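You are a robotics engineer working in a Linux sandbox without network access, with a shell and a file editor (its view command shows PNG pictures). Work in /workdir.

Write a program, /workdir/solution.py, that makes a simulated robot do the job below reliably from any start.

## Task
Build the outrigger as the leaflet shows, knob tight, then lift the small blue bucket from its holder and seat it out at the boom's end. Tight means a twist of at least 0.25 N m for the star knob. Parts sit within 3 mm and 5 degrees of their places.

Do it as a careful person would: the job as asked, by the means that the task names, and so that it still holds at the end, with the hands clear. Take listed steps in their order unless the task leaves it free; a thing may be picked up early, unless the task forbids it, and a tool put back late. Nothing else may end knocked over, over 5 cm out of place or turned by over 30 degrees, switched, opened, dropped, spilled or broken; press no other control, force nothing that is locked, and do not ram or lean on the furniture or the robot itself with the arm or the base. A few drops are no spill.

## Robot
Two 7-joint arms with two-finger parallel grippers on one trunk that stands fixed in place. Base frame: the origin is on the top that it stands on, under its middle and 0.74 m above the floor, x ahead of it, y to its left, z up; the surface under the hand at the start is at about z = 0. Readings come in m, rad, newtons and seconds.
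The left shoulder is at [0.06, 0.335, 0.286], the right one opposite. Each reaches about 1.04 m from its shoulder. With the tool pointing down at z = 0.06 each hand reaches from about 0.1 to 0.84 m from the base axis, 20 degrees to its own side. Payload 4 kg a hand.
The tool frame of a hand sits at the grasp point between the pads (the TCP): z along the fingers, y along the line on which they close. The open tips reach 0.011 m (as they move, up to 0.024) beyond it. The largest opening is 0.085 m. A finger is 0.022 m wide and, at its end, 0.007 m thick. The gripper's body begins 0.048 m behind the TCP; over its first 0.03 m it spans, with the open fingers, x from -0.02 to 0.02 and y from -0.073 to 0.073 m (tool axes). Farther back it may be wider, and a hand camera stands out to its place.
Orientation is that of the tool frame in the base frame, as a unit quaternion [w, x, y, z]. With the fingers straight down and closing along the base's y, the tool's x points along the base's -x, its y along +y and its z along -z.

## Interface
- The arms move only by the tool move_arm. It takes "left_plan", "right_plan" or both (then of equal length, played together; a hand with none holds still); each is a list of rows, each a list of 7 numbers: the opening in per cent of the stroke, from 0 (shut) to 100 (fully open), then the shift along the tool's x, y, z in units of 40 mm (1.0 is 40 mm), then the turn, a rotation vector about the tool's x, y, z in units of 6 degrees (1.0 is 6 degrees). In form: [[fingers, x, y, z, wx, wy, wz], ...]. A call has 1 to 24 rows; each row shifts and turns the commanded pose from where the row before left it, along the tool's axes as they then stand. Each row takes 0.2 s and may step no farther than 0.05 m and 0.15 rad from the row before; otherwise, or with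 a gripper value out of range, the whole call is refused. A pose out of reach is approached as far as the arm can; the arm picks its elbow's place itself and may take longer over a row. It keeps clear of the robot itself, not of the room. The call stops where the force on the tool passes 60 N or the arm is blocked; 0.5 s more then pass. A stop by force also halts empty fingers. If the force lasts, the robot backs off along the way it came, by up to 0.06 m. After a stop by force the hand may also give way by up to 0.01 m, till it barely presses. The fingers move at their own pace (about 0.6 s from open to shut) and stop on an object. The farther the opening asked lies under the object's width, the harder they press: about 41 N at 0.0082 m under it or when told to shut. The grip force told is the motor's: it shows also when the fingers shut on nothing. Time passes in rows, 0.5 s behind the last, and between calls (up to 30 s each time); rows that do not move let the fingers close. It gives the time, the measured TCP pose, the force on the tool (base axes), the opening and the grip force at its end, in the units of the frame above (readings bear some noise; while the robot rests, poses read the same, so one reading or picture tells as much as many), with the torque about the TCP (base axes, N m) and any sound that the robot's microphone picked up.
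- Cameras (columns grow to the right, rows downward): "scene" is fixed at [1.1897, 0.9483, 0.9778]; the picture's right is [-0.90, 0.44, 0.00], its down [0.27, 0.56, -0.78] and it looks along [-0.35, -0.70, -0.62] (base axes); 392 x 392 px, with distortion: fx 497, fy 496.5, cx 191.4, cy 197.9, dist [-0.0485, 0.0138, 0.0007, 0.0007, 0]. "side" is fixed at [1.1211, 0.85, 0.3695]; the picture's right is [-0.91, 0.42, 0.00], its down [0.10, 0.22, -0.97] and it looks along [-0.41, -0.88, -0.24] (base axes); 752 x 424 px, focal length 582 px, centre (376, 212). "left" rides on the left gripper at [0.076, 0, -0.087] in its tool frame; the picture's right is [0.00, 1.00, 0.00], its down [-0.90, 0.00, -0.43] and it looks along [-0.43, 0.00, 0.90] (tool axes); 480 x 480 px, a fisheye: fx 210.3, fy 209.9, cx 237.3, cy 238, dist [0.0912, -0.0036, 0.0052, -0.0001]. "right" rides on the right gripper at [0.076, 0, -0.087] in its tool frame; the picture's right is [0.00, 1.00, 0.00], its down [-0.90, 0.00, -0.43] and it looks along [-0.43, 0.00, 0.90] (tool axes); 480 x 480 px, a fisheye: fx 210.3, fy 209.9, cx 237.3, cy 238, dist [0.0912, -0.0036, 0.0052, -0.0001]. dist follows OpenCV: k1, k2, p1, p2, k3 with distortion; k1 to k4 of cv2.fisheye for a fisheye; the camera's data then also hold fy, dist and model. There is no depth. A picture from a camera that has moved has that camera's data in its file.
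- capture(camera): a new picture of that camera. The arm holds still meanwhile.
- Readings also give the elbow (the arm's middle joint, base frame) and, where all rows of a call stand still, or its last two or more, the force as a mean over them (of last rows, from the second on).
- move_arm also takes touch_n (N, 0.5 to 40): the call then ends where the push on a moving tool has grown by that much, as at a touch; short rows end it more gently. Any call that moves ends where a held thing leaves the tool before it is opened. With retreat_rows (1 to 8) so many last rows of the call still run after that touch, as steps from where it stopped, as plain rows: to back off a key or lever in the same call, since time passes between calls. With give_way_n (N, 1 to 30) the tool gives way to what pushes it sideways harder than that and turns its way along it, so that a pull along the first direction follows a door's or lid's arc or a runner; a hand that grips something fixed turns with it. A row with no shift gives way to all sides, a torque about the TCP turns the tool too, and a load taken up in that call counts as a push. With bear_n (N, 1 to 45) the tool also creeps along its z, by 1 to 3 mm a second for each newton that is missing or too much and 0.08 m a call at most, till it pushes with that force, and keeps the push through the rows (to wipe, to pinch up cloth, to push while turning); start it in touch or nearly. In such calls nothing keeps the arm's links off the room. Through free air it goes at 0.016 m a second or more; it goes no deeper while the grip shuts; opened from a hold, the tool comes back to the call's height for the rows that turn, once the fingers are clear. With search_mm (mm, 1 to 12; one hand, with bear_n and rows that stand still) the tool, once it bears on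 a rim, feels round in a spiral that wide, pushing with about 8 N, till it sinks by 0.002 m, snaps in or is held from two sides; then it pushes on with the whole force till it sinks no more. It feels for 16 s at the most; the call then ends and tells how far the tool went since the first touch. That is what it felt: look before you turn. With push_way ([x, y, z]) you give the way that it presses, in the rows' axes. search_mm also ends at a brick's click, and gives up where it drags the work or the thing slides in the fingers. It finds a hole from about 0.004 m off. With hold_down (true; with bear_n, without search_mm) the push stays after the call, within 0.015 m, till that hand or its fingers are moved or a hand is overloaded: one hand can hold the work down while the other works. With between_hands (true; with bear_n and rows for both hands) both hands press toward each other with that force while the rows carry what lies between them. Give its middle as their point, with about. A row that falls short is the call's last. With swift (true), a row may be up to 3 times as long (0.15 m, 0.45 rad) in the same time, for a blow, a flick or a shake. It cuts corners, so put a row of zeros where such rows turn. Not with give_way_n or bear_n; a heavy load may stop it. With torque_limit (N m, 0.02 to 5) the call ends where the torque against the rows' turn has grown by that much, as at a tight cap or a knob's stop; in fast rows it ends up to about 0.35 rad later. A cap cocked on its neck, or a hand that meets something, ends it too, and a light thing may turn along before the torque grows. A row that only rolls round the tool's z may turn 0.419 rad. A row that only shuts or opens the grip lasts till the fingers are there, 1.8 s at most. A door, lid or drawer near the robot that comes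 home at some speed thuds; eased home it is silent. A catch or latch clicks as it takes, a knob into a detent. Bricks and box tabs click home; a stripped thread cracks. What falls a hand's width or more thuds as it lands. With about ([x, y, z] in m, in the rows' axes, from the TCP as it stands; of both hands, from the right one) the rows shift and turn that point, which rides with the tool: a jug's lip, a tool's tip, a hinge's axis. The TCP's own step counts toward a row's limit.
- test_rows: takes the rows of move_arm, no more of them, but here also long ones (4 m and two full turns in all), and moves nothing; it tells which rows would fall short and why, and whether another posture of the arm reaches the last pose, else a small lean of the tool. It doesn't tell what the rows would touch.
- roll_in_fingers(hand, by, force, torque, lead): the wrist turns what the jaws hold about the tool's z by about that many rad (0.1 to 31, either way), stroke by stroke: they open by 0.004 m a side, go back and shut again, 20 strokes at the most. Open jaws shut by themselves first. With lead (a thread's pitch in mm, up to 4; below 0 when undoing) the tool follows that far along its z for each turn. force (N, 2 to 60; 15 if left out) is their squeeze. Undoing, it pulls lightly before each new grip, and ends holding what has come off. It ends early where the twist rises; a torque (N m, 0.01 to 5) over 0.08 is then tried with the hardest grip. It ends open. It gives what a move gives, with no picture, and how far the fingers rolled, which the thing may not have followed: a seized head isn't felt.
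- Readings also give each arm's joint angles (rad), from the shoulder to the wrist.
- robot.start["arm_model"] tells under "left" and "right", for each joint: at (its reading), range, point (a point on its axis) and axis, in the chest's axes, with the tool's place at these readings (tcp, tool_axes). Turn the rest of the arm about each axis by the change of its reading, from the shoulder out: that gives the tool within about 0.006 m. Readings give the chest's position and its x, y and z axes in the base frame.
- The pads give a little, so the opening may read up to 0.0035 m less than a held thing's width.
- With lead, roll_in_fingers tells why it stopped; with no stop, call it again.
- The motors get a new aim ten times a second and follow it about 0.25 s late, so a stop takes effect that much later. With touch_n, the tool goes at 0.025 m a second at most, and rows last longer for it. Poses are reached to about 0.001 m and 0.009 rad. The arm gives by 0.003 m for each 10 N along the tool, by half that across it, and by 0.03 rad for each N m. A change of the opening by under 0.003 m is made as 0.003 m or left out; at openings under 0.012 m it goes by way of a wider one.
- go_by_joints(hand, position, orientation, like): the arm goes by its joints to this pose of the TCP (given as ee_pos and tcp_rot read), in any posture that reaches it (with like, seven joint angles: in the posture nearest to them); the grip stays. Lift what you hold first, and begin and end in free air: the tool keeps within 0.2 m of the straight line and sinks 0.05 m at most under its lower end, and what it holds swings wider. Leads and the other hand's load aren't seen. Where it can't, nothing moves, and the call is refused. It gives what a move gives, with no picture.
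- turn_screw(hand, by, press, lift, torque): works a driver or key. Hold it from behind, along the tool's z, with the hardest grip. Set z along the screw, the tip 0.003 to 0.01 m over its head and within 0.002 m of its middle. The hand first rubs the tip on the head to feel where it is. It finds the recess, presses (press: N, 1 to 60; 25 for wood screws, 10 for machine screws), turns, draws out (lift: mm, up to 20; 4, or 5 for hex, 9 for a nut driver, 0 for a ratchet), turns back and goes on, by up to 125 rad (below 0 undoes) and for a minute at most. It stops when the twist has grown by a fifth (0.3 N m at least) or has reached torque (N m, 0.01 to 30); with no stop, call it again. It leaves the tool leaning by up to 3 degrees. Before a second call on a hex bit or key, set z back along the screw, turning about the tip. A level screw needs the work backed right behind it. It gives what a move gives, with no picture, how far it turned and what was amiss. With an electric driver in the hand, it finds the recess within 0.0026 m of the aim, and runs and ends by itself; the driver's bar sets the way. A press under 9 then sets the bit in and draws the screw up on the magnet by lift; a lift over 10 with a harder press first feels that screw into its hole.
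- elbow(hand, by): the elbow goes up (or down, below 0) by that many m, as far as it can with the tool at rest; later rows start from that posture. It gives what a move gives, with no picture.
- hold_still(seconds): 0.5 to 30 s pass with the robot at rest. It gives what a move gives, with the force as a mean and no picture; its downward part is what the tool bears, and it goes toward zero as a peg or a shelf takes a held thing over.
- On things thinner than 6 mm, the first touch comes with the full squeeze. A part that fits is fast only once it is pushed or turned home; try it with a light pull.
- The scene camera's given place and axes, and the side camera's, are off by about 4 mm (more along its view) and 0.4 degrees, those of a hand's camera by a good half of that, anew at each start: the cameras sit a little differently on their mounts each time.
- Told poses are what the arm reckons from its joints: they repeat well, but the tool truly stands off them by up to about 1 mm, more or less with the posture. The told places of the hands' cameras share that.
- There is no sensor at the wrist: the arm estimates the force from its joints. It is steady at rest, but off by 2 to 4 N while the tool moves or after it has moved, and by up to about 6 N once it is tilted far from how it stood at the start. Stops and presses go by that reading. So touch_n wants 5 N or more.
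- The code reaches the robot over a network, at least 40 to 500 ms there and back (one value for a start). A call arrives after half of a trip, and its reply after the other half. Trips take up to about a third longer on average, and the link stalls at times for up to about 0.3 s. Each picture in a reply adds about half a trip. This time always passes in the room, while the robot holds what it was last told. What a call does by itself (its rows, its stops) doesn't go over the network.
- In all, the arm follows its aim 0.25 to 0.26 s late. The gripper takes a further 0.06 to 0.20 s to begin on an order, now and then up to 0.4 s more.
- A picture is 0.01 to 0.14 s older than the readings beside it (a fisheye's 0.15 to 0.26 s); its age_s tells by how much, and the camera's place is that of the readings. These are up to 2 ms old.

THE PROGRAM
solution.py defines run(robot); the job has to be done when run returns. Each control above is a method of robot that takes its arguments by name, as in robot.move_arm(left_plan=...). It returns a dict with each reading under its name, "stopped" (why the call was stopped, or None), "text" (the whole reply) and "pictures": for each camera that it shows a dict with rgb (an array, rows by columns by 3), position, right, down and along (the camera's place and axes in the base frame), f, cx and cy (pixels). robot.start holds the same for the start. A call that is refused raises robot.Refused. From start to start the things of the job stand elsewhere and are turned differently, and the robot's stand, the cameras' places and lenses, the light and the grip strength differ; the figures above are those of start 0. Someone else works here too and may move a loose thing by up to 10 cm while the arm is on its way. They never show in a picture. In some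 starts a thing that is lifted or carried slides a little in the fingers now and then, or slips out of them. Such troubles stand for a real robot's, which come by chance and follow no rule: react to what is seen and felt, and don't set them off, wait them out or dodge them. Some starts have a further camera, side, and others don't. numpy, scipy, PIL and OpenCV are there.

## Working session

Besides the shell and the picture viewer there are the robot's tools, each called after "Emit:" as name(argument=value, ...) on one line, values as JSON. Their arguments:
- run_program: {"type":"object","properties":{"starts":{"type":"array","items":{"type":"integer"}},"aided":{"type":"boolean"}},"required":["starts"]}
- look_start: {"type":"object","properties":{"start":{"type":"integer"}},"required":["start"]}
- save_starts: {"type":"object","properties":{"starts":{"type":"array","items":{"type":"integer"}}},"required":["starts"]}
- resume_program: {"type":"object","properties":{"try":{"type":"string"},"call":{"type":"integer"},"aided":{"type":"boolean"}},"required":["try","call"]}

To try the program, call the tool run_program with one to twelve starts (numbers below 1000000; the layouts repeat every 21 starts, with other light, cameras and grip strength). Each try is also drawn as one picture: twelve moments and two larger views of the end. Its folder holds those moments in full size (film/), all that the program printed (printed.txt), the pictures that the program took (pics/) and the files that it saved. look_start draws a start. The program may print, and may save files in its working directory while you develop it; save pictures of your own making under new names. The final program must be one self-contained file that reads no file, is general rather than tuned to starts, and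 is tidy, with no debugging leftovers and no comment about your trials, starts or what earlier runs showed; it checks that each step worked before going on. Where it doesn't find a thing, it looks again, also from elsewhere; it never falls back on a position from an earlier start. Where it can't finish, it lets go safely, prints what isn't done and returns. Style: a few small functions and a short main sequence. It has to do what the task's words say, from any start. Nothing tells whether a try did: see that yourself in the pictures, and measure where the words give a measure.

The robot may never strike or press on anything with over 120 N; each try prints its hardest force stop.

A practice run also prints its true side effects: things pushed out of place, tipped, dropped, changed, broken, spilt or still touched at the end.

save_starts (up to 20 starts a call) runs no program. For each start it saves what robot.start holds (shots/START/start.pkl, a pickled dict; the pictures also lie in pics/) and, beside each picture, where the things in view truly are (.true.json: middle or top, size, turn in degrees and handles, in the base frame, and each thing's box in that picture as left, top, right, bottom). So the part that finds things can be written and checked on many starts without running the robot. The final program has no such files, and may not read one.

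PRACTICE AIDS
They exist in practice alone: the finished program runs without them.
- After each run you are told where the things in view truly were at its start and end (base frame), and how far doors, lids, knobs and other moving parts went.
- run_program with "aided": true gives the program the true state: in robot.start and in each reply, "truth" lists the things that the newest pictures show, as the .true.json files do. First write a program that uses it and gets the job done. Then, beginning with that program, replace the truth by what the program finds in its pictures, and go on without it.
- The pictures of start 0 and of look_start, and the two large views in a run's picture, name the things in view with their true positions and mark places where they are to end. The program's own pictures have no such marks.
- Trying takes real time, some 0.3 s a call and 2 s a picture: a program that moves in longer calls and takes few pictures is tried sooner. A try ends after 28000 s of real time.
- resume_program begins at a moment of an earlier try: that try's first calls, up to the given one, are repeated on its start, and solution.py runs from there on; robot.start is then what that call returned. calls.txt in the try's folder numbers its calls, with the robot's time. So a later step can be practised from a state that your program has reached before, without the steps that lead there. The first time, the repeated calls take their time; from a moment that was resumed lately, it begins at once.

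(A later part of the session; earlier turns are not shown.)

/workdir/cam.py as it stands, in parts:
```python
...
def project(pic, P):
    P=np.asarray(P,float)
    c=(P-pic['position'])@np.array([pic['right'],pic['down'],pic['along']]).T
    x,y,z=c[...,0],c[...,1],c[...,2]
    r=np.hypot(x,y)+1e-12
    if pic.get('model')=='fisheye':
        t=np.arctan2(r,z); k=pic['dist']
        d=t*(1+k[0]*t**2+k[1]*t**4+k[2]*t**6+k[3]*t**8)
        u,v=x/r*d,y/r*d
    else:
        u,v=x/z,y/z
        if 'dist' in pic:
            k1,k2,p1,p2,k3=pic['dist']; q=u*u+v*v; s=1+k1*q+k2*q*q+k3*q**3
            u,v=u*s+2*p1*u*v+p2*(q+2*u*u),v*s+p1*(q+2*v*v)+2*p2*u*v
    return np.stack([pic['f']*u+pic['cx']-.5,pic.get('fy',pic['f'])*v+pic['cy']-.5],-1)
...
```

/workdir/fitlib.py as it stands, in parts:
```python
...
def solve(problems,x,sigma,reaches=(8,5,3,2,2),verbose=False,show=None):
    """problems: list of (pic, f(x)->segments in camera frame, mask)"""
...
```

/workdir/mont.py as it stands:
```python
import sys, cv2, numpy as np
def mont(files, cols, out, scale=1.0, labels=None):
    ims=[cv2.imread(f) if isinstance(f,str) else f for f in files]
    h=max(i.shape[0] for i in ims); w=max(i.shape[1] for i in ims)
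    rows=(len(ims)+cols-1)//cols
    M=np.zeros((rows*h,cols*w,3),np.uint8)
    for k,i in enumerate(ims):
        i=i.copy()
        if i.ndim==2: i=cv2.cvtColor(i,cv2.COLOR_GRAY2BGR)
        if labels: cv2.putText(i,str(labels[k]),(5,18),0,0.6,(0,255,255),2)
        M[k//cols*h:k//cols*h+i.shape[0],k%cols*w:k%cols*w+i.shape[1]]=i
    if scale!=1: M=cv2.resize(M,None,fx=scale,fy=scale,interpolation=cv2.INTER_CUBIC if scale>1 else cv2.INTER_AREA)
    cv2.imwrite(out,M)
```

```bash
cd /workdir && mkdir -p old && cp -r src old/src1 && cat > src/a_geom.py <<'E'
import cv2
import numpy as np
from scipy.spatial.transform import Rotation

UP = np.array([0.0, 0.0, 1.0])
inv = np.linalg.inv


class Trouble(Exception):
    """A step did not go as it should."""


# ---------------------------------------------------------------- poses

def frame(x=0.0, y=0.0, z=0.0, yaw=0.0, pitch=0.0, roll=0.0):
    """A 4x4 pose from a place (m) and turns about z, y and x (degrees)."""
    pose = np.eye(4)
    pose[:3, :3] = Rotation.from_euler("ZYX", [yaw, pitch, roll], degrees=True).as_matrix()
    pose[:3, 3] = x, y, z
    return pose


def nudge(step):
    """A 4x4 pose from a shift and a rotation vector."""
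    pose = np.eye(4)
    pose[:3, :3] = Rotation.from_rotvec(step[3:]).as_matrix()
    pose[:3, 3] = step[:3]
    return pose


def difference(a, b):
    """The shift and rotation vector that lead from pose a to pose b, in a's axes."""
    step = inv(a) @ b
    return np.r_[step[:3, 3], Rotation.from_matrix(step[:3, :3]).as_rotvec()]


def apply(pose, points):
    """The points moved by a pose, or by each of a stack of poses."""
    return points @ np.swapaxes(pose[..., :3, :3], -1, -2) + (pose[:, None, :3, 3] if pose.ndim > 2 else pose[:3, 3])


def raised(pose, height):
    return frame(z=height) @ pose


def length(vectors):
    return np.linalg.norm(vectors, axis=-1)


def unit(vectors):
    return vectors / (length(vectors)[..., None] + 1e-12)


def apart(a, b):
    return length(a[..., :3, 3] - b[..., :3, 3])


def turns(count):
    return [frame(yaw=360 * k / count) for k in range(count)]


DOWN = frame(roll=180)
E
cat > src/b_shapes.py <<'E'
# ---------------------------------------------------------------- shapes

def polygon(corners, z, step=0.003):
    """Points all round a polygon at height z."""
    corners = np.array(corners, float)[:, :2]
    sides = [np.linspace(a, b, max(1, round(length(b - a) / step)), endpoint=False)
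             for a, b in zip(corners, np.roll(corners, -1, 0)) if length(b - a) > 1e-6]
    return np.insert(np.vstack(sides), 2, z, axis=1)


def circle(x, y, radius, z, count=24):
    angle = np.arange(count) * 2 * np.pi / count
    return np.c_[x + radius * np.cos(angle), y + radius * np.sin(angle), np.full(count, z)]


def block(x, y, long, wide, foot, top, radius=0.0):
    """An upright box with rounded corners: its middle, the half sizes of its core, and the radius."""
    return np.array([x, y, (foot + top) / 2, long / 2 - radius, wide / 2 - radius, (top - foot) / 2, radius])


def post(x, y, radius, foot, top):
    return block(x, y, 2 * radius, 2 * radius, foot, top, radius)


def rims(solid, margin=0.0, step=0.003):
    """Points round the top and round the foot of a block."""
    x, y, z, a, b, c, radius = solid
    arcs = [circle(x + u * a, y + v * b, radius + margin, 0)[np.arange(6 * k, 6 * k + 7) % 24]
            for k, (u, v) in enumerate([(1, 1), (-1, 1), (-1, -1), (1, -1)])]
    return polygon(np.vstack(arcs), z + c, step), polygon(np.vstack(arcs), z - c, step)


def gaps(points, solids):
    """How far points (their last axis but one runs over the solids) lie from blocks."""
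    x, y, z = np.moveaxis(np.maximum(abs(points - solids[:, :3]) - solids[:, 3:6], 0), -1, 0)
    return np.hypot(np.maximum(np.hypot(x, y) - solids[:, 6], 0), z)


def segments(loop):
    return np.stack([loop, np.roll(loop, -1, 0)], 1)


def silhouette(top, bottom, eye):
    """The outline of a solid with these two rims, as short segments."""
    facing = (np.cross(bottom - top, np.roll(top, -1, 0) - top) * (eye - top)).sum(1) > 0
    above, below = eye[2] > top[0, 2], eye[2] < bottom[0, 2]
    lines = [segments(top)[facing != above][:, ::1 if above else -1],
             segments(bottom)[facing != below][:, ::-1 if below else 1]]
    for k in np.flatnonzero(facing != np.roll(facing, 1)):
        side = segments(np.linspace(top[k], bottom[k], int(length(top[k] - bottom[k]) / 0.003) + 2))[:-1]
        lines.append(side if facing[k] else side[:, ::-1])
    return np.vstack(lines)


class Shape:
    """A rigid thing: the blocks that it fills, and the edges that show in pictures.

    Each edge is a flat loop or a pair of rims, with a tint: the mix of red, green and blue that is
    larger inside it than outside (all zero: any change of colour counts)."""

    def __init__(self, solids, edges=()):
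        self.solids, self.edges = np.array(solids), edges
        self.hulls = [np.vstack(rims(solid, step=0.012)) for solid in solids]
        self.skin = np.unique(np.vstack(self.hulls).round(3), axis=0)

    def outline(self, eye):
        lines = [silhouette(*edge, eye) if isinstance(edge, tuple) else segments(edge)[:len(edge) * (eye[2] > edge[0, 2])]
                 for edge, _ in self.edges]
        return np.vstack(lines), np.repeat([tint for _, tint in self.edges], [len(line) for line in lines], 0)


ANY, DARK, PALE = (0, 0, 0), (-0.7, -0.5, -0.3), (0, 0.4, 0.9)
RED, YELLOW, BLUE = (1.2, -1.2, 0), (0.5, 0.5, -1), (-0.8, 0, 0.8)
PLATE, LABEL = block(0, 0, 0.219, 0.083, 0, 0.012), block(0.02, -0.0305, 0.07, 0.0155, 0, 0.012)
RISER, BOOM = block(0, 0, 0.19, 0.036, 0, 0.032), block(0, 0, 0.31, 0.034, 0, 0.012)
STRIP, SLEEVE = block(0, 0, 0.2, 0.05, 0, 0.01), post(0, 0, 0.0079, 0, 0.058)
CROSS = [block(0, 0, 0.17, 0.024, 0, 0.014, 0.008), block(0, 0, 0.024, 0.17, 0, 0.014, 0.008), post(0, 0, 0.0275, 0, 0.014)]
PINS = circle(0, 0, 0.0742, 0.014, 4)


def make_shapes():
    """The things on the table, each with its origin in the middle of its underside."""
    lobes = circle(0, 0, 0.0173 + 0.0029 * abs(np.cos(np.arange(48) * np.pi / 8)) ** 3, 0.017, 48)
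    arm = np.array([(24.7, -12, 0), (77, -12, 0), (82.7, -9.7, 0), (85, -4, 0), (85, 4, 0), (82.7, 9.7, 0), (77, 12, 0),
                    (24.7, 12, 0), (19.5, 19.5, 0)]) / 1000
    cross = np.vstack([apply(turn, arm) for turn in turns(4)])
    return {
        "plate": Shape([PLATE, post(-0.045, 0, 0.004, 0, 0.079), post(0.045, 0, 0.004, 0, 0.0595)],
                       [(rims(PLATE)[0], PALE), (rims(LABEL)[0], YELLOW)]),
        "riser": Shape([RISER], [(rims(RISER), DARK)] + [(circle(x, 0, 0.0045, 0.032), DARK) for x in (-0.045, 0.045)]),
        "boom": Shape([BOOM, block(0.135, 0, 0.016, 0.016, 0.012, 0.025)],
                      [(rims(BOOM)[0], ANY)] + [(circle(x, 0, 0.0045, 0.012), DARK) for x in (-0.115, -0.025)]),
        "knob": Shape([post(0, 0, 0.02, 0, 0.018)],
                      [((lobes, lobes - 0.012 * UP), RED), (circle(0, 0, 0.004, 0.018), DARK)]),
        "cross": Shape(CROSS + [post(x, y, 0.003, 0.014, 0.048) for x, y, _ in PINS],
                       [((polygon(cross, 0.014), polygon(cross, 0)), RED), (rims(block(0, 0, 0.0166, 0.0166, 0, 0.014))[0], DARK)]),
        "sleeve": Shape([SLEEVE], [(rims(SLEEVE), DARK), (circle(0, 0, 0.0036, 0.058), DARK)]),
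        "bucket": Shape([post(0, 0, 0.064, 0, 0.055), post(0, 0, 0.08, 0.055, 0.136), post(0, 0, 0.092, 0.075, 0.125)],
                        [((circle(0, 0, 0.079, 0.135, 96), circle(0, 0, 0.079, 0.131, 96)), BLUE)]),
        "holder": Shape([block(0, 0, 0.17, 0.17, 0, 0.014), post(0, 0, 0.08, 0, 0.059)]),
        "strip": Shape([STRIP, block(0, 0, 0.16, 0.008, 0, 0.026)], [(rims(STRIP)[0], PALE)]),
        "leaflet": Shape([block(0, z / 3.2, 0.42, 0.193 - z / 1.6, z, z + 0.0265) for z in np.arange(10) * 0.0265]),
    }


SHAPES = make_shapes()

# Straight edges of the open gripper's outline in its own camera (tool frame, mm; one half).
JAW_EDGES = np.array([
    [11.0, -47.34, 7.73, 11.0, -41.44, 7.41], [8.67, -42.6, 11.21, -8.23, -42.6, 11.37],
    [-11.0, -42.6, 6.38, -11.0, -42.6, -21.16], [6.86, -55.95, -22.36, 6.96, -55.79, -2.42],
    [12.31, -69.54, -69.72, 12.02, -73.42, -41.86], [16.68, -30.34, -47.59, 16.6, -20.63, -58.92],
    [17.21, -28.14, -68.35, 17.19, -37.51, -57.35], [-11.43, -58.44, -64.63, -11.37, -61.61, -39.83],
    [10.5, -12.24, -48.26, 10.26, -6.99, -48.22], [8.05, -37.36, -73.95, 8.19, -31.24, -65.58]]) / 1000
CAMERA_MOUNT = frame(0.0757, 0, -0.0867, pitch=-25.48) @ frame(yaw=90)


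class Jaws:
    def outline(self, eye):
        half = np.vstack([segments(np.linspace(edge[3:], edge[:3], 9))[:-1] for edge in JAW_EDGES])
        lines = np.vstack([half, half[:, ::-1] * (1, -1, 1)])
        return lines, np.tile(DARK, (len(lines), 1))


def tip_reach(width):
    """How far the finger tips stand out beyond the TCP at this opening."""
    return np.sqrt(0.057 ** 2 - (width / 2 - 0.0056) ** 2) - 0.0325


def gripper_pieces(width):
    """Points on the edges of the gripper's convex pieces at this opening, in the tool frame."""
    y, z = width / 2, tip_reach(width)
    sections = [(0.011, [(y, z), (y + 0.007, z), (y + 0.0135, z - 0.014), (y + 0.0135, z - 0.04), (y, z - 0.038)]),
                (0.0175, [(y + 0.002, z - 0.049), (y + 0.008, z - 0.044), (y + 0.014, z - 0.049), (0.02, -0.085), (0.007, -0.085)]),
                (0.0125, [(y + 0.008, z - 0.04), (y + 0.031, z - 0.042), (0.062 + y / 4, -0.075), (0.03, -0.1)]),
                (0.02, [(0, -0.06), (0.012, -0.06), (0.036, -0.1), (0, -0.1)]),
                (0.011, [(0, -0.048), (0.0125, -0.048), (0.0125, -0.08), (0, -0.08)])]
    return [np.vstack([np.roll(polygon(corners, x, 0.009), 1, 1) for x in (-half, 0, half)]) * (1, side, 1)
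            for half, corners in sections for side in (-1, 1)]
E
cat > src/c_view.py <<'E'
# ---------------------------------------------------------------- pictures

# Colours as logarithms of green, red / green and blue / green, each less that of the table top.
TONES = [("table", 0, 0, 0), ("table", -0.55, 0.02, -0.02), ("table", 0.1, -0.08, 0.1), ("floor", 0, -0.17, 0.03),
         ("dark", -0.4, -0.25, 0.27), ("dark", -1.2, -0.1, 0.13), ("pale", 0.4, -0.25, 0.27), ("pale", 0.8, -0.22, 0.2),
         ("red", -0.7, 0.8, 0.18), ("red", -0.2, 0.4, 0.2), ("orange", 0.1, 0.38, -0.33), ("orange", -0.5, 0.5, -0.4),
         ("blue", 0, -0.8, 0.57), ("yellow", 0.55, -0.1, -0.55), ("wood", 0.52, -0.1, 0)]


def table_tone(tones):
    """The table top's tone: the reddest of the browns that are common in a picture."""
    browns = tones[(abs(tones - (4.5, 0.26, -0.3)) < (1.0, 0.17, 0.22)).all(1)]
    if len(browns) < 100:
        return np.array([4.5, 0.27, -0.3])
    tone = np.median(browns[browns[:, 1] >= np.percentile(browns[:, 1], 85)], 0)
    for _ in range(6):
        tone = np.average(browns, 0, np.exp(-length((browns - tone) / (0.6, 0.04, 0.06)) ** 2))
    return tone


def sample(image, pixels, how=cv2.INTER_LINEAR):
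    return cv2.remap(image, (pixels if pixels.ndim > 2 else pixels[None]).astype(np.float32), None, how)


class View:
    """A picture with the pose of its camera and a mask of what is not hidden in it."""

    def __init__(self, picture, pose=None):
        self.picture, self.pose, self.labels = picture, pose, None
        self.rgb = cv2.GaussianBlur(picture["rgb"].astype(np.float32), (0, 0), 0.6)
        if pose is None:
            self.pose = np.eye(4)
            self.pose[:3] = np.array([picture[key] for key in ("right", "down", "along", "position")]).T
        rows, columns = np.indices(self.rgb.shape[:2])
        lens = 258 if picture.get("model") == "fisheye" else np.inf
        self.clear = np.float32(np.hypot(columns - picture["cx"], rows - picture["cy"]) < lens)

    def pixels(self, points):
        picture = self.picture
        x, y, z = np.moveaxis(apply(inv(self.pose), points), -1, 0)
        off = np.hypot(x, y) + 1e-9
        angle = np.arctan2(off, z)
        k = picture.get("dist", np.zeros(4))
        if picture.get("model") == "fisheye":
            radius = angle * np.polyval([*k[::-1], 1], np.minimum(angle, 1.5) ** 2)
        else:
            slope = np.tan(np.minimum(angle, 0.9))
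            radius = slope * np.polyval([k[1], k[0], 1], slope ** 2)
        return np.stack([picture["f"] * x / off * radius + picture["cx"] - 0.5,
                         picture.get("fy", picture["f"]) * y / off * radius + picture["cy"] - 0.5], -1)

    def behind(self, hulls):
        """A copy in which convex bodies, given by points on their edges, are masked."""
        view = copy.copy(self)
        view.clear = self.clear.copy()
        for points in hulls:
            hull = cv2.convexHull(self.pixels(points).round().astype(np.int32))
            cv2.fillConvexPoly(view.clear, hull, 0)
            cv2.polylines(view.clear, [hull], True, 0, 2)
        return view

    def shows(self, colour):
        """An image that is 1 where the picture has this colour and -1 elsewhere."""
        if self.labels is None:
            red, green, blue = np.moveaxis(np.log(self.rgb + 2), -1, 0)
            tones = np.dstack([green, red - green, blue - green])
            tones -= table_tone(tones[self.clear > 0][::7])
            self.labels = np.argmin([((tones - np.float32(tone[1:])) ** 2) @ np.float32([0.09, 1, 1]) for tone in TONES], 0)
        return np.float32([1 if tone[0] == colour else -1 for tone in TONES])[self.labels]


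def edge_offsets(view, where, outward, tint, reach):
    """How many pixels outward of each point the picture's edge lies, and how clear it is (0 to 1)."""
    steps = np.arange(-reach - 1, reach + 1.1, 0.25)
    line = where[:, None] + steps[:, None] * outward[:, None]
    across = outward[:, None, ::-1] * (1, -1)
    colours = sum(sample(view.rgb, line + k * across, cv2.INTER_CUBIC) for k in (-1, 0, 1)) / 3
    change = colours[:, :-4] - colours[:, 4:]
    strength = np.where(tint.any(1)[:, None], (change * tint[:, None]).sum(2), length(change))
    before, here, after = strength[:, :-2], strength[:, 1:-1], strength[:, 2:]
    peaks = np.where((here >= before) & (here > after), here, 0)
    best = np.arange(len(where)), np.argmax(np.minimum(peaks, 60) * np.exp(-(steps[3:-3] / reach) ** 2), 1)
    fine = 0.125 * (before - after)[best] / np.minimum((before - 2 * here + after)[best], -1e-3)
    return steps[3:-3][best[1]] + fine.clip(-0.25, 0.25), ((peaks[best] - 3) / 12).clip(0, 1)


def edge_rows(view, shape, pose, reach):
    """A row for each bit of a shape's outline in view: its offset, its clarity, its slopes by the pose."""
    lines, tint = shape.outline(apply(inv(pose), view.pose[:3, 3]))
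    ends = view.pixels(apply(pose, lines))
    shown = sample(view.clear, ends.mean(1))[0] > 0.99
    if not shown.any():
        return np.zeros((0, 8))
    lines, tint, ends = lines[shown], tint[shown], ends[shown]
    where, outward = ends.mean(1), unit(ends[:, 1] - ends[:, 0])[:, ::-1] * (-1, 1)
    moved = [view.pixels(apply(pose @ nudge(1e-5 * axis), lines)).mean(1) for axis in np.eye(6)]
    return np.column_stack([*edge_offsets(view, where, outward, tint, reach), ((moved - where) * outward).sum(2).T / 1e-5])


def fit(views, shape, pose, spread, reaches=(6, 4, 2.5, 1.5)):
    """Lays a shape's edges on those of pictures, from a pose known to within spread (m, rad).

    Gives the pose and the share of the outline in view that was found there."""
    step, spread = np.zeros(6), np.array(spread, float)
    for reach in reaches:
        rows = np.vstack([edge_rows(view, shape, pose @ nudge(step), reach) for view in views])
        if len(rows) < 15:
            return pose, 0.0
        offset, clarity, slopes, change = rows[:, 0], rows[:, 1], rows[:, 2:], np.zeros(6)
        for tolerance in np.array([1, 0.5, 0.3, 0.2, 0.2]) * reach:
            weight = 4 * clarity / (1 + ((offset - slopes @ change) / tolerance) ** 2)
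            change = np.linalg.solve(slopes.T @ (slopes * weight[:, None]) + np.diag(spread ** -2),
                                     slopes.T @ (weight * offset) - step / spread ** 2)
        step += change
    return pose @ nudge(step), np.mean((clarity > 0.1) & (abs(offset - slopes @ change) < 0.7))


def best_fit(views, shape, guesses, spread, **how):
    return max((fit(views, shape, guess, spread, **how) for guess in guesses), key=lambda found: found[1])


def camera_mount(picture):
    """Where a hand's camera truly sits in the tool frame, from the open jaws in its picture."""
    guesses = [inv(CAMERA_MOUNT @ frame(z=z)) for z in (-0.004, 0, 0.004)]
    tool, share = best_fit([View(picture, np.eye(4))], Jaws(), guesses, [0.003] * 6, reaches=(9, 6, 4, 2.5, 1.5))
    return inv(tool) if share > 0.5 else CAMERA_MOUNT
E
sed -i '1i import copy\n' src/a_geom.py
cat > dev.py <<'E'
import pickle, sys, time, glob, os, collections
for f in sorted(glob.glob('/workdir/src/[a-z]_*.py')): exec(compile(open(f).read(), f, 'exec'))
np.set_printoptions(precision=2,suppress=True,linewidth=200)
sys.path.insert(0,'/workdir')
from mont import mont
def draw(view, items, scale=3, crop=None, gamma=0.8):
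    im=(255*(view.picture['rgb'][...,::-1]/255.)**gamma).astype(np.uint8)
    im=im.copy(); edge=cv2.morphologyEx((view.clear>0).astype(np.uint8),cv2.MORPH_GRADIENT,np.ones((2,2)))>0
    im[edge]=(im[edge]*0.5+[100,0,100]).astype(np.uint8)
    im=cv2.resize(im,None,fx=scale,fy=scale,interpolation=cv2.INTER_CUBIC)
    for shape,pose in items:
        if isinstance(shape,str): shape=SHAPES[shape]
        pts=shape.outline(apply(inv(pose),view.pose[:3,3]))[0].mean(1) if shape.edges else shape.skin
        for p in view.pixels(apply(pose,pts)):
            cv2.circle(im,tuple(np.round(((p+.5)*scale-.5)*8).clip(-1e5,1e5).astype(int).tolist()),8 if scale>1 else 2,(0,255,0),-1,cv2.LINE_AA,3)
    if crop: im=im[crop[1]*scale:crop[3]*scale,crop[0]*scale:crop[2]*scale]
    return im
def mm(d): return np.r_[d[:3]*1000,np.degrees(d[3:])]
def P(T): return mm(difference(np.eye(4),T))
def load(f):
    d=pickle.load(open(f,'rb')); v=View(d['pic'],d['tool']@d['mount']).behind([apply(d['tool'],p) for p in gripper_pieces(d['width'])]); v.d=d; return v
E
cat > t8.py <<'E'
from dev import *
fs=['runs/014_start0/'+f for f in sorted(os.listdir('runs/014_start0')) if f.endswith('.pkl')]
print([f[21:] for f in fs])
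ims=[draw(load(f),[],2,(0,180,480,480)) for f in (glob.glob('runs/013_start0/*sleeve_hover.pkl')[0],fs[7],glob.glob('runs/013_start0/*cross_hover.pkl')[0],glob.glob('runs/013_start0/*boss.pkl')[0],glob.glob('runs/010_start0/*boom.pkl')[0],fs[-3])]
mont(ims,2,'v/a.png')
for f in fs[-5:]:
    v=load(f); t=[t for t in v.d['truth'] or [] if t['name']=='small bucket']; print(f,t)
E
python t8.py
```

```text
['left00_sleeve.pkl', 'left01_sleeve_held.pkl', 'left02_sleeve_hover.pkl', 'left03_sleeve_in.pkl', 'left04_sleeveset.pkl', 'left05_sleeve.pkl', 'left06_sleeve_held.pkl', 'left07_sleeve_hover.pkl', 'left08_sleeve_in.pkl', 'left09_sleeveset.pkl', 'left10_sleeve.pkl', 'left11_sleeve_held.pkl', 'left12_sleeve_hover.pkl', 'left13_sleeve_in.pkl', 'left14_sleeveset.pkl', 'right00_bucket.pkl', 'right01_bucket_held.pkl', 'right02_bucket_hover.pkl', 'right03_bucket_in.pkl', 'right04_bucketset.pkl']
runs/014_start0/shot_right00_bucket.pkl []
runs/014_start0/shot_right01_bucket_held.pkl []
runs/014_start0/shot_right02_bucket_hover.pkl []
runs/014_start0/shot_right03_bucket_in.pkl []
runs/014_start0/shot_right04_bucketset.pkl []
```

View /workdir/v/a.png

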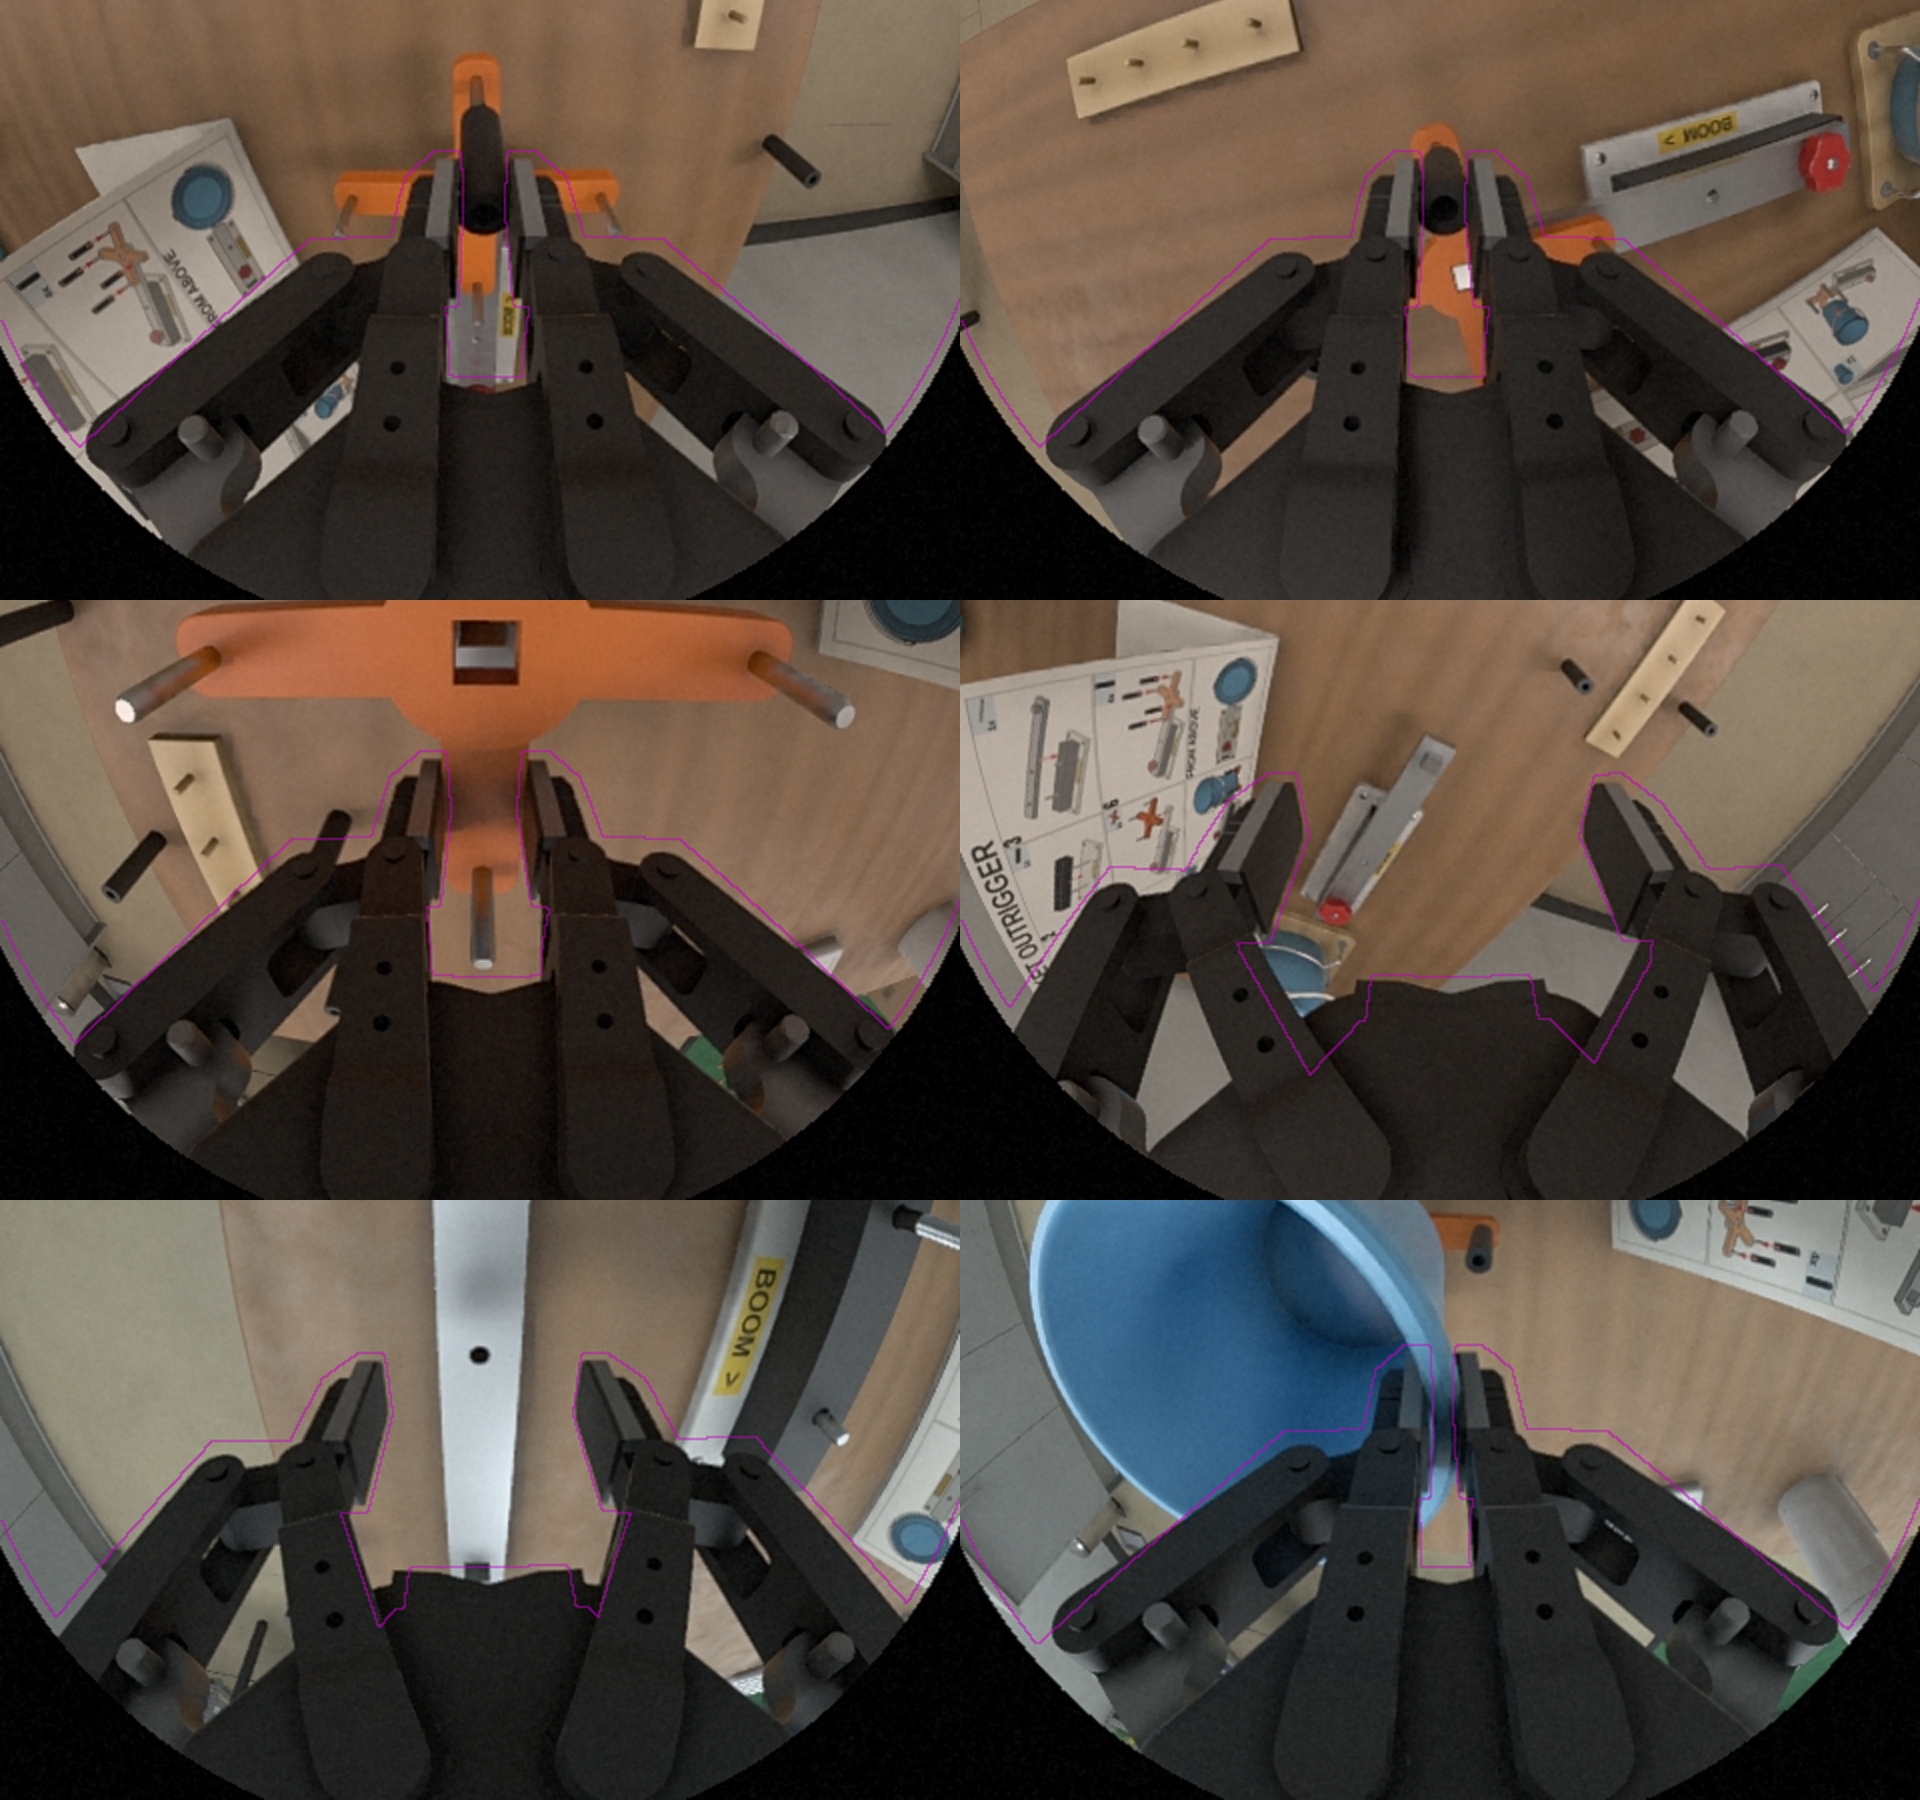

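```bash
cd /workdir && ls && ls src runs && cat src/a_geom.py src/b_shapes.py
```

```text
__pycache__
cam.py
dev.py
fitlib.py
grip0.npy
grip1.npy
grip2.npy
gripX.npy
gripX2.npy
he0_right.npy
ls_truth.py
mont.py
mounts.pkl
old
pics
runs
shots
solution.py
src
start0
t1.py
t10.py
t11.py
t2.py
t3.py
t4.py
t5.py
t6.py
t7.py
t8.py
t9.py
truth.py
v
xarm.py
xlib.py
runs:
003_start10
004_start0
005_start0
006_start0
007_start0
008_start0
009_start0
010_start0
011_start0
012_start0
013_start0
014_start0
015_start6
016_start0
016_start6

src:
a_geom.py
b_shapes.py
c_view.py
import copy

import cv2
import numpy as np
from scipy.spatial.transform import Rotation

UP = np.array([0.0, 0.0, 1.0])
inv = np.linalg.inv


class Trouble(Exception):
    """A step did not go as it should."""


# ---------------------------------------------------------------- poses

def frame(x=0.0, y=0.0, z=0.0, yaw=0.0, pitch=0.0, roll=0.0):
    """A 4x4 pose from a place (m) and turns about z, y and x (degrees)."""
    pose = np.eye(4)
    pose[:3, :3] = Rotation.from_euler("ZYX", [yaw, pitch, roll], degrees=True).as_matrix()
    pose[:3, 3] = x, y, z
    return pose


def nudge(step):
    """A 4x4 pose from a shift and a rotation vector."""
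    pose = np.eye(4)
    pose[:3, :3] = Rotation.from_rotvec(step[3:]).as_matrix()
    pose[:3, 3] = step[:3]
    return pose


def difference(a, b):
    """The shift and rotation vector that lead from pose a to pose b, in a's axes."""
    step = inv(a) @ b
    return np.r_[step[:3, 3], Rotation.from_matrix(step[:3, :3]).as_rotvec()]


def apply(pose, points):
    """The points moved by a pose, or by each of a stack of poses."""
    return points @ np.swapaxes(pose[..., :3, :3], -1, -2) + (pose[:, None, :3, 3] if pose.ndim > 2 else pose[:3, 3])


def raised(pose, height):
    return frame(z=height) @ pose


def length(vectors):
    return np.linalg.norm(vectors, axis=-1)


def unit(vectors):
    return vectors / (length(vectors)[..., None] + 1e-12)


def apart(a, b):
    return length(a[..., :3, 3] - b[..., :3, 3])


def turns(count):
    return [frame(yaw=360 * k / count) for k in range(count)]


DOWN = frame(roll=180)
# ---------------------------------------------------------------- shapes

def polygon(corners, z, step=0.003):
    """Points all round a polygon at height z."""
    corners = np.array(corners, float)[:, :2]
    sides = [np.linspace(a, b, max(1, round(length(b - a) / step)), endpoint=False)
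             for a, b in zip(corners, np.roll(corners, -1, 0)) if length(b - a) > 1e-6]
    return np.insert(np.vstack(sides), 2, z, axis=1)


def circle(x, y, radius, z, count=24):
    angle = np.arange(count) * 2 * np.pi / count
    return np.c_[x + radius * np.cos(angle), y + radius * np.sin(angle), np.full(count, z)]


def block(x, y, long, wide, foot, top, radius=0.0):
    """An upright box with rounded corners: its middle, the half sizes of its core, and the radius."""
    return np.array([x, y, (foot + top) / 2, long / 2 - radius, wide / 2 - radius, (top - foot) / 2, radius])


def post(x, y, radius, foot, top):
    return block(x, y, 2 * radius, 2 * radius, foot, top, radius)


def rims(solid, margin=0.0, step=0.003):
    """Points round the top and round the foot of a block."""
    x, y, z, a, b, c, radius = solid
    arcs = [circle(x + u * a, y + v * b, radius + margin, 0)[np.arange(6 * k, 6 * k + 7) % 24]
            for k, (u, v) in enumerate([(1, 1), (-1, 1), (-1, -1), (1, -1)])]
    return polygon(np.vstack(arcs), z + c, step), polygon(np.vstack(arcs), z - c, step)


def gaps(points, solids):
    """How far points (their last axis but one runs over the solids) lie from blocks."""
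    x, y, z = np.moveaxis(np.maximum(abs(points - solids[:, :3]) - solids[:, 3:6], 0), -1, 0)
    return np.hypot(np.maximum(np.hypot(x, y) - solids[:, 6], 0), z)


def segments(loop):
    return np.stack([loop, np.roll(loop, -1, 0)], 1)


def silhouette(top, bottom, eye):
    """The outline of a solid with these two rims, as short segments."""
    facing = (np.cross(bottom - top, np.roll(top, -1, 0) - top) * (eye - top)).sum(1) > 0
    above, below = eye[2] > top[0, 2], eye[2] < bottom[0, 2]
    lines = [segments(top)[facing != above][:, ::1 if above else -1],
             segments(bottom)[facing != below][:, ::-1 if below else 1]]
    for k in np.flatnonzero(facing != np.roll(facing, 1)):
        side = segments(np.linspace(top[k], bottom[k], int(length(top[k] - bottom[k]) / 0.003) + 2))[:-1]
        lines.append(side if facing[k] else side[:, ::-1])
    return np.vstack(lines)


class Shape:
    """A rigid thing: the blocks that it fills, and the edges that show in pictures.

    Each edge is a flat loop or a pair of rims, with a tint: the mix of red, green and blue that is
    larger inside it than outside (all zero: any change of colour counts)."""

    def __init__(self, solids, edges=()):
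        self.solids, self.edges = np.array(solids), edges
        self.hulls = [np.vstack(rims(solid, step=0.012)) for solid in solids]
        self.skin = np.unique(np.vstack(self.hulls).round(3), axis=0)

    def outline(self, eye):
        lines = [silhouette(*edge, eye) if isinstance(edge, tuple) else segments(edge)[:len(edge) * (eye[2] > edge[0, 2])]
                 for edge, _ in self.edges]
        return np.vstack(lines), np.repeat([tint for _, tint in self.edges], [len(line) for line in lines], 0)


ANY, DARK, PALE = (0, 0, 0), (-0.7, -0.5, -0.3), (0, 0.4, 0.9)
RED, YELLOW, BLUE = (1.2, -1.2, 0), (0.5, 0.5, -1), (-0.8, 0, 0.8)
PLATE, LABEL = block(0, 0, 0.219, 0.083, 0, 0.012), block(0.02, -0.0305, 0.07, 0.0155, 0, 0.012)
RISER, BOOM = block(0, 0, 0.19, 0.036, 0, 0.032), block(0, 0, 0.31, 0.034, 0, 0.012)
STRIP, SLEEVE = block(0, 0, 0.2, 0.05, 0, 0.01), post(0, 0, 0.0079, 0, 0.058)
CROSS = [block(0, 0, 0.17, 0.024, 0, 0.014, 0.008), block(0, 0, 0.024, 0.17, 0, 0.014, 0.008), post(0, 0, 0.0275, 0, 0.014)]
PINS = circle(0, 0, 0.0742, 0.014, 4)


def make_shapes():
    """The things on the table, each with its origin in the middle of its underside."""
    lobes = circle(0, 0, 0.0173 + 0.0029 * abs(np.cos(np.arange(48) * np.pi / 8)) ** 3, 0.017, 48)
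    arm = np.array([(24.7, -12, 0), (77, -12, 0), (82.7, -9.7, 0), (85, -4, 0), (85, 4, 0), (82.7, 9.7, 0), (77, 12, 0),
                    (24.7, 12, 0), (19.5, 19.5, 0)]) / 1000
    cross = np.vstack([apply(turn, arm) for turn in turns(4)])
    return {
        "plate": Shape([PLATE, post(-0.045, 0, 0.004, 0, 0.079), post(0.045, 0, 0.004, 0, 0.0595)],
                       [(rims(PLATE)[0], PALE), (rims(LABEL)[0], YELLOW)]),
        "riser": Shape([RISER], [(rims(RISER), DARK)] + [(circle(x, 0, 0.0045, 0.032), DARK) for x in (-0.045, 0.045)]),
        "boom": Shape([BOOM, block(0.135, 0, 0.016, 0.016, 0.012, 0.025)],
                      [(rims(BOOM)[0], ANY)] + [(circle(x, 0, 0.0045, 0.012), DARK) for x in (-0.115, -0.025)]),
        "knob": Shape([post(0, 0, 0.02, 0, 0.018)],
                      [((lobes, lobes - 0.012 * UP), RED), (circle(0, 0, 0.004, 0.018), DARK)]),
        "cross": Shape(CROSS + [post(x, y, 0.003, 0.014, 0.048) for x, y, _ in PINS],
                       [((polygon(cross, 0.014), polygon(cross, 0)), RED), (rims(block(0, 0, 0.0166, 0.0166, 0, 0.014))[0], DARK)]),
        "sleeve": Shape([SLEEVE], [(rims(SLEEVE), DARK), (circle(0, 0, 0.0036, 0.058), DARK)]),
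        "bucket": Shape([post(0, 0, 0.064, 0, 0.055), post(0, 0, 0.08, 0.055, 0.136), post(0, 0, 0.092, 0.075, 0.125)],
                        [((circle(0, 0, 0.079, 0.135, 96), circle(0, 0, 0.079, 0.131, 96)), BLUE)]),
        "holder": Shape([block(0, 0, 0.17, 0.17, 0, 0.014), post(0, 0, 0.08, 0, 0.059)]),
        "strip": Shape([STRIP, block(0, 0, 0.16, 0.008, 0, 0.026)], [(rims(STRIP)[0], PALE)]),
        "leaflet": Shape([block(0, z / 3.2, 0.42, 0.193 - z / 1.6, z, z + 0.0265) for z in np.arange(10) * 0.0265]),
    }


SHAPES = make_shapes()

# Straight edges of the open gripper's outline in its own camera (tool frame, mm; one half).
JAW_EDGES = np.array([
    [11.0, -47.34, 7.73, 11.0, -41.44, 7.41], [8.67, -42.6, 11.21, -8.23, -42.6, 11.37],
    [-11.0, -42.6, 6.38, -11.0, -42.6, -21.16], [6.86, -55.95, -22.36, 6.96, -55.79, -2.42],
    [12.31, -69.54, -69.72, 12.02, -73.42, -41.86], [16.68, -30.34, -47.59, 16.6, -20.63, -58.92],
    [17.21, -28.14, -68.35, 17.19, -37.51, -57.35], [-11.43, -58.44, -64.63, -11.37, -61.61, -39.83],
    [10.5, -12.24, -48.26, 10.26, -6.99, -48.22], [8.05, -37.36, -73.95, 8.19, -31.24, -65.58]]) / 1000
CAMERA_MOUNT = frame(0.0757, 0, -0.0867, pitch=-25.48) @ frame(yaw=90)


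class Jaws:
    def outline(self, eye):
        half = np.vstack([segments(np.linspace(edge[3:], edge[:3], 9))[:-1] for edge in JAW_EDGES])
        lines = np.vstack([half, half[:, ::-1] * (1, -1, 1)])
        return lines, np.tile(DARK, (len(lines), 1))


def tip_reach(width):
    """How far the finger tips stand out beyond the TCP at this opening."""
    return np.sqrt(0.057 ** 2 - (width / 2 - 0.0056) ** 2) - 0.0325


def gripper_pieces(width):
    """Points on the edges of the gripper's convex pieces at this opening, in the tool frame."""
    y, z = width / 2, tip_reach(width)
    sections = [(0.011, [(y, z), (y + 0.007, z), (y + 0.0135, z - 0.014), (y + 0.0135, z - 0.04), (y, z - 0.038)]),
                (0.0175, [(y + 0.002, z - 0.049), (y + 0.008, z - 0.044), (y + 0.014, z - 0.049), (0.02, -0.085), (0.007, -0.085)]),
                (0.0125, [(y + 0.008, z - 0.04), (y + 0.031, z - 0.042), (0.062 + y / 4, -0.075), (0.03, -0.1)]),
                (0.02, [(0, -0.06), (0.012, -0.06), (0.036, -0.1), (0, -0.1)]),
                (0.011, [(0, -0.048), (0.0125, -0.048), (0.0125, -0.08), (0, -0.08)])]
    return [np.vstack([np.roll(polygon(corners, x, 0.009), 1, 1) for x in (-half, 0, half)]) * (1, side, 1)
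            for half, corners in sections for side in (-1, 1)]
```

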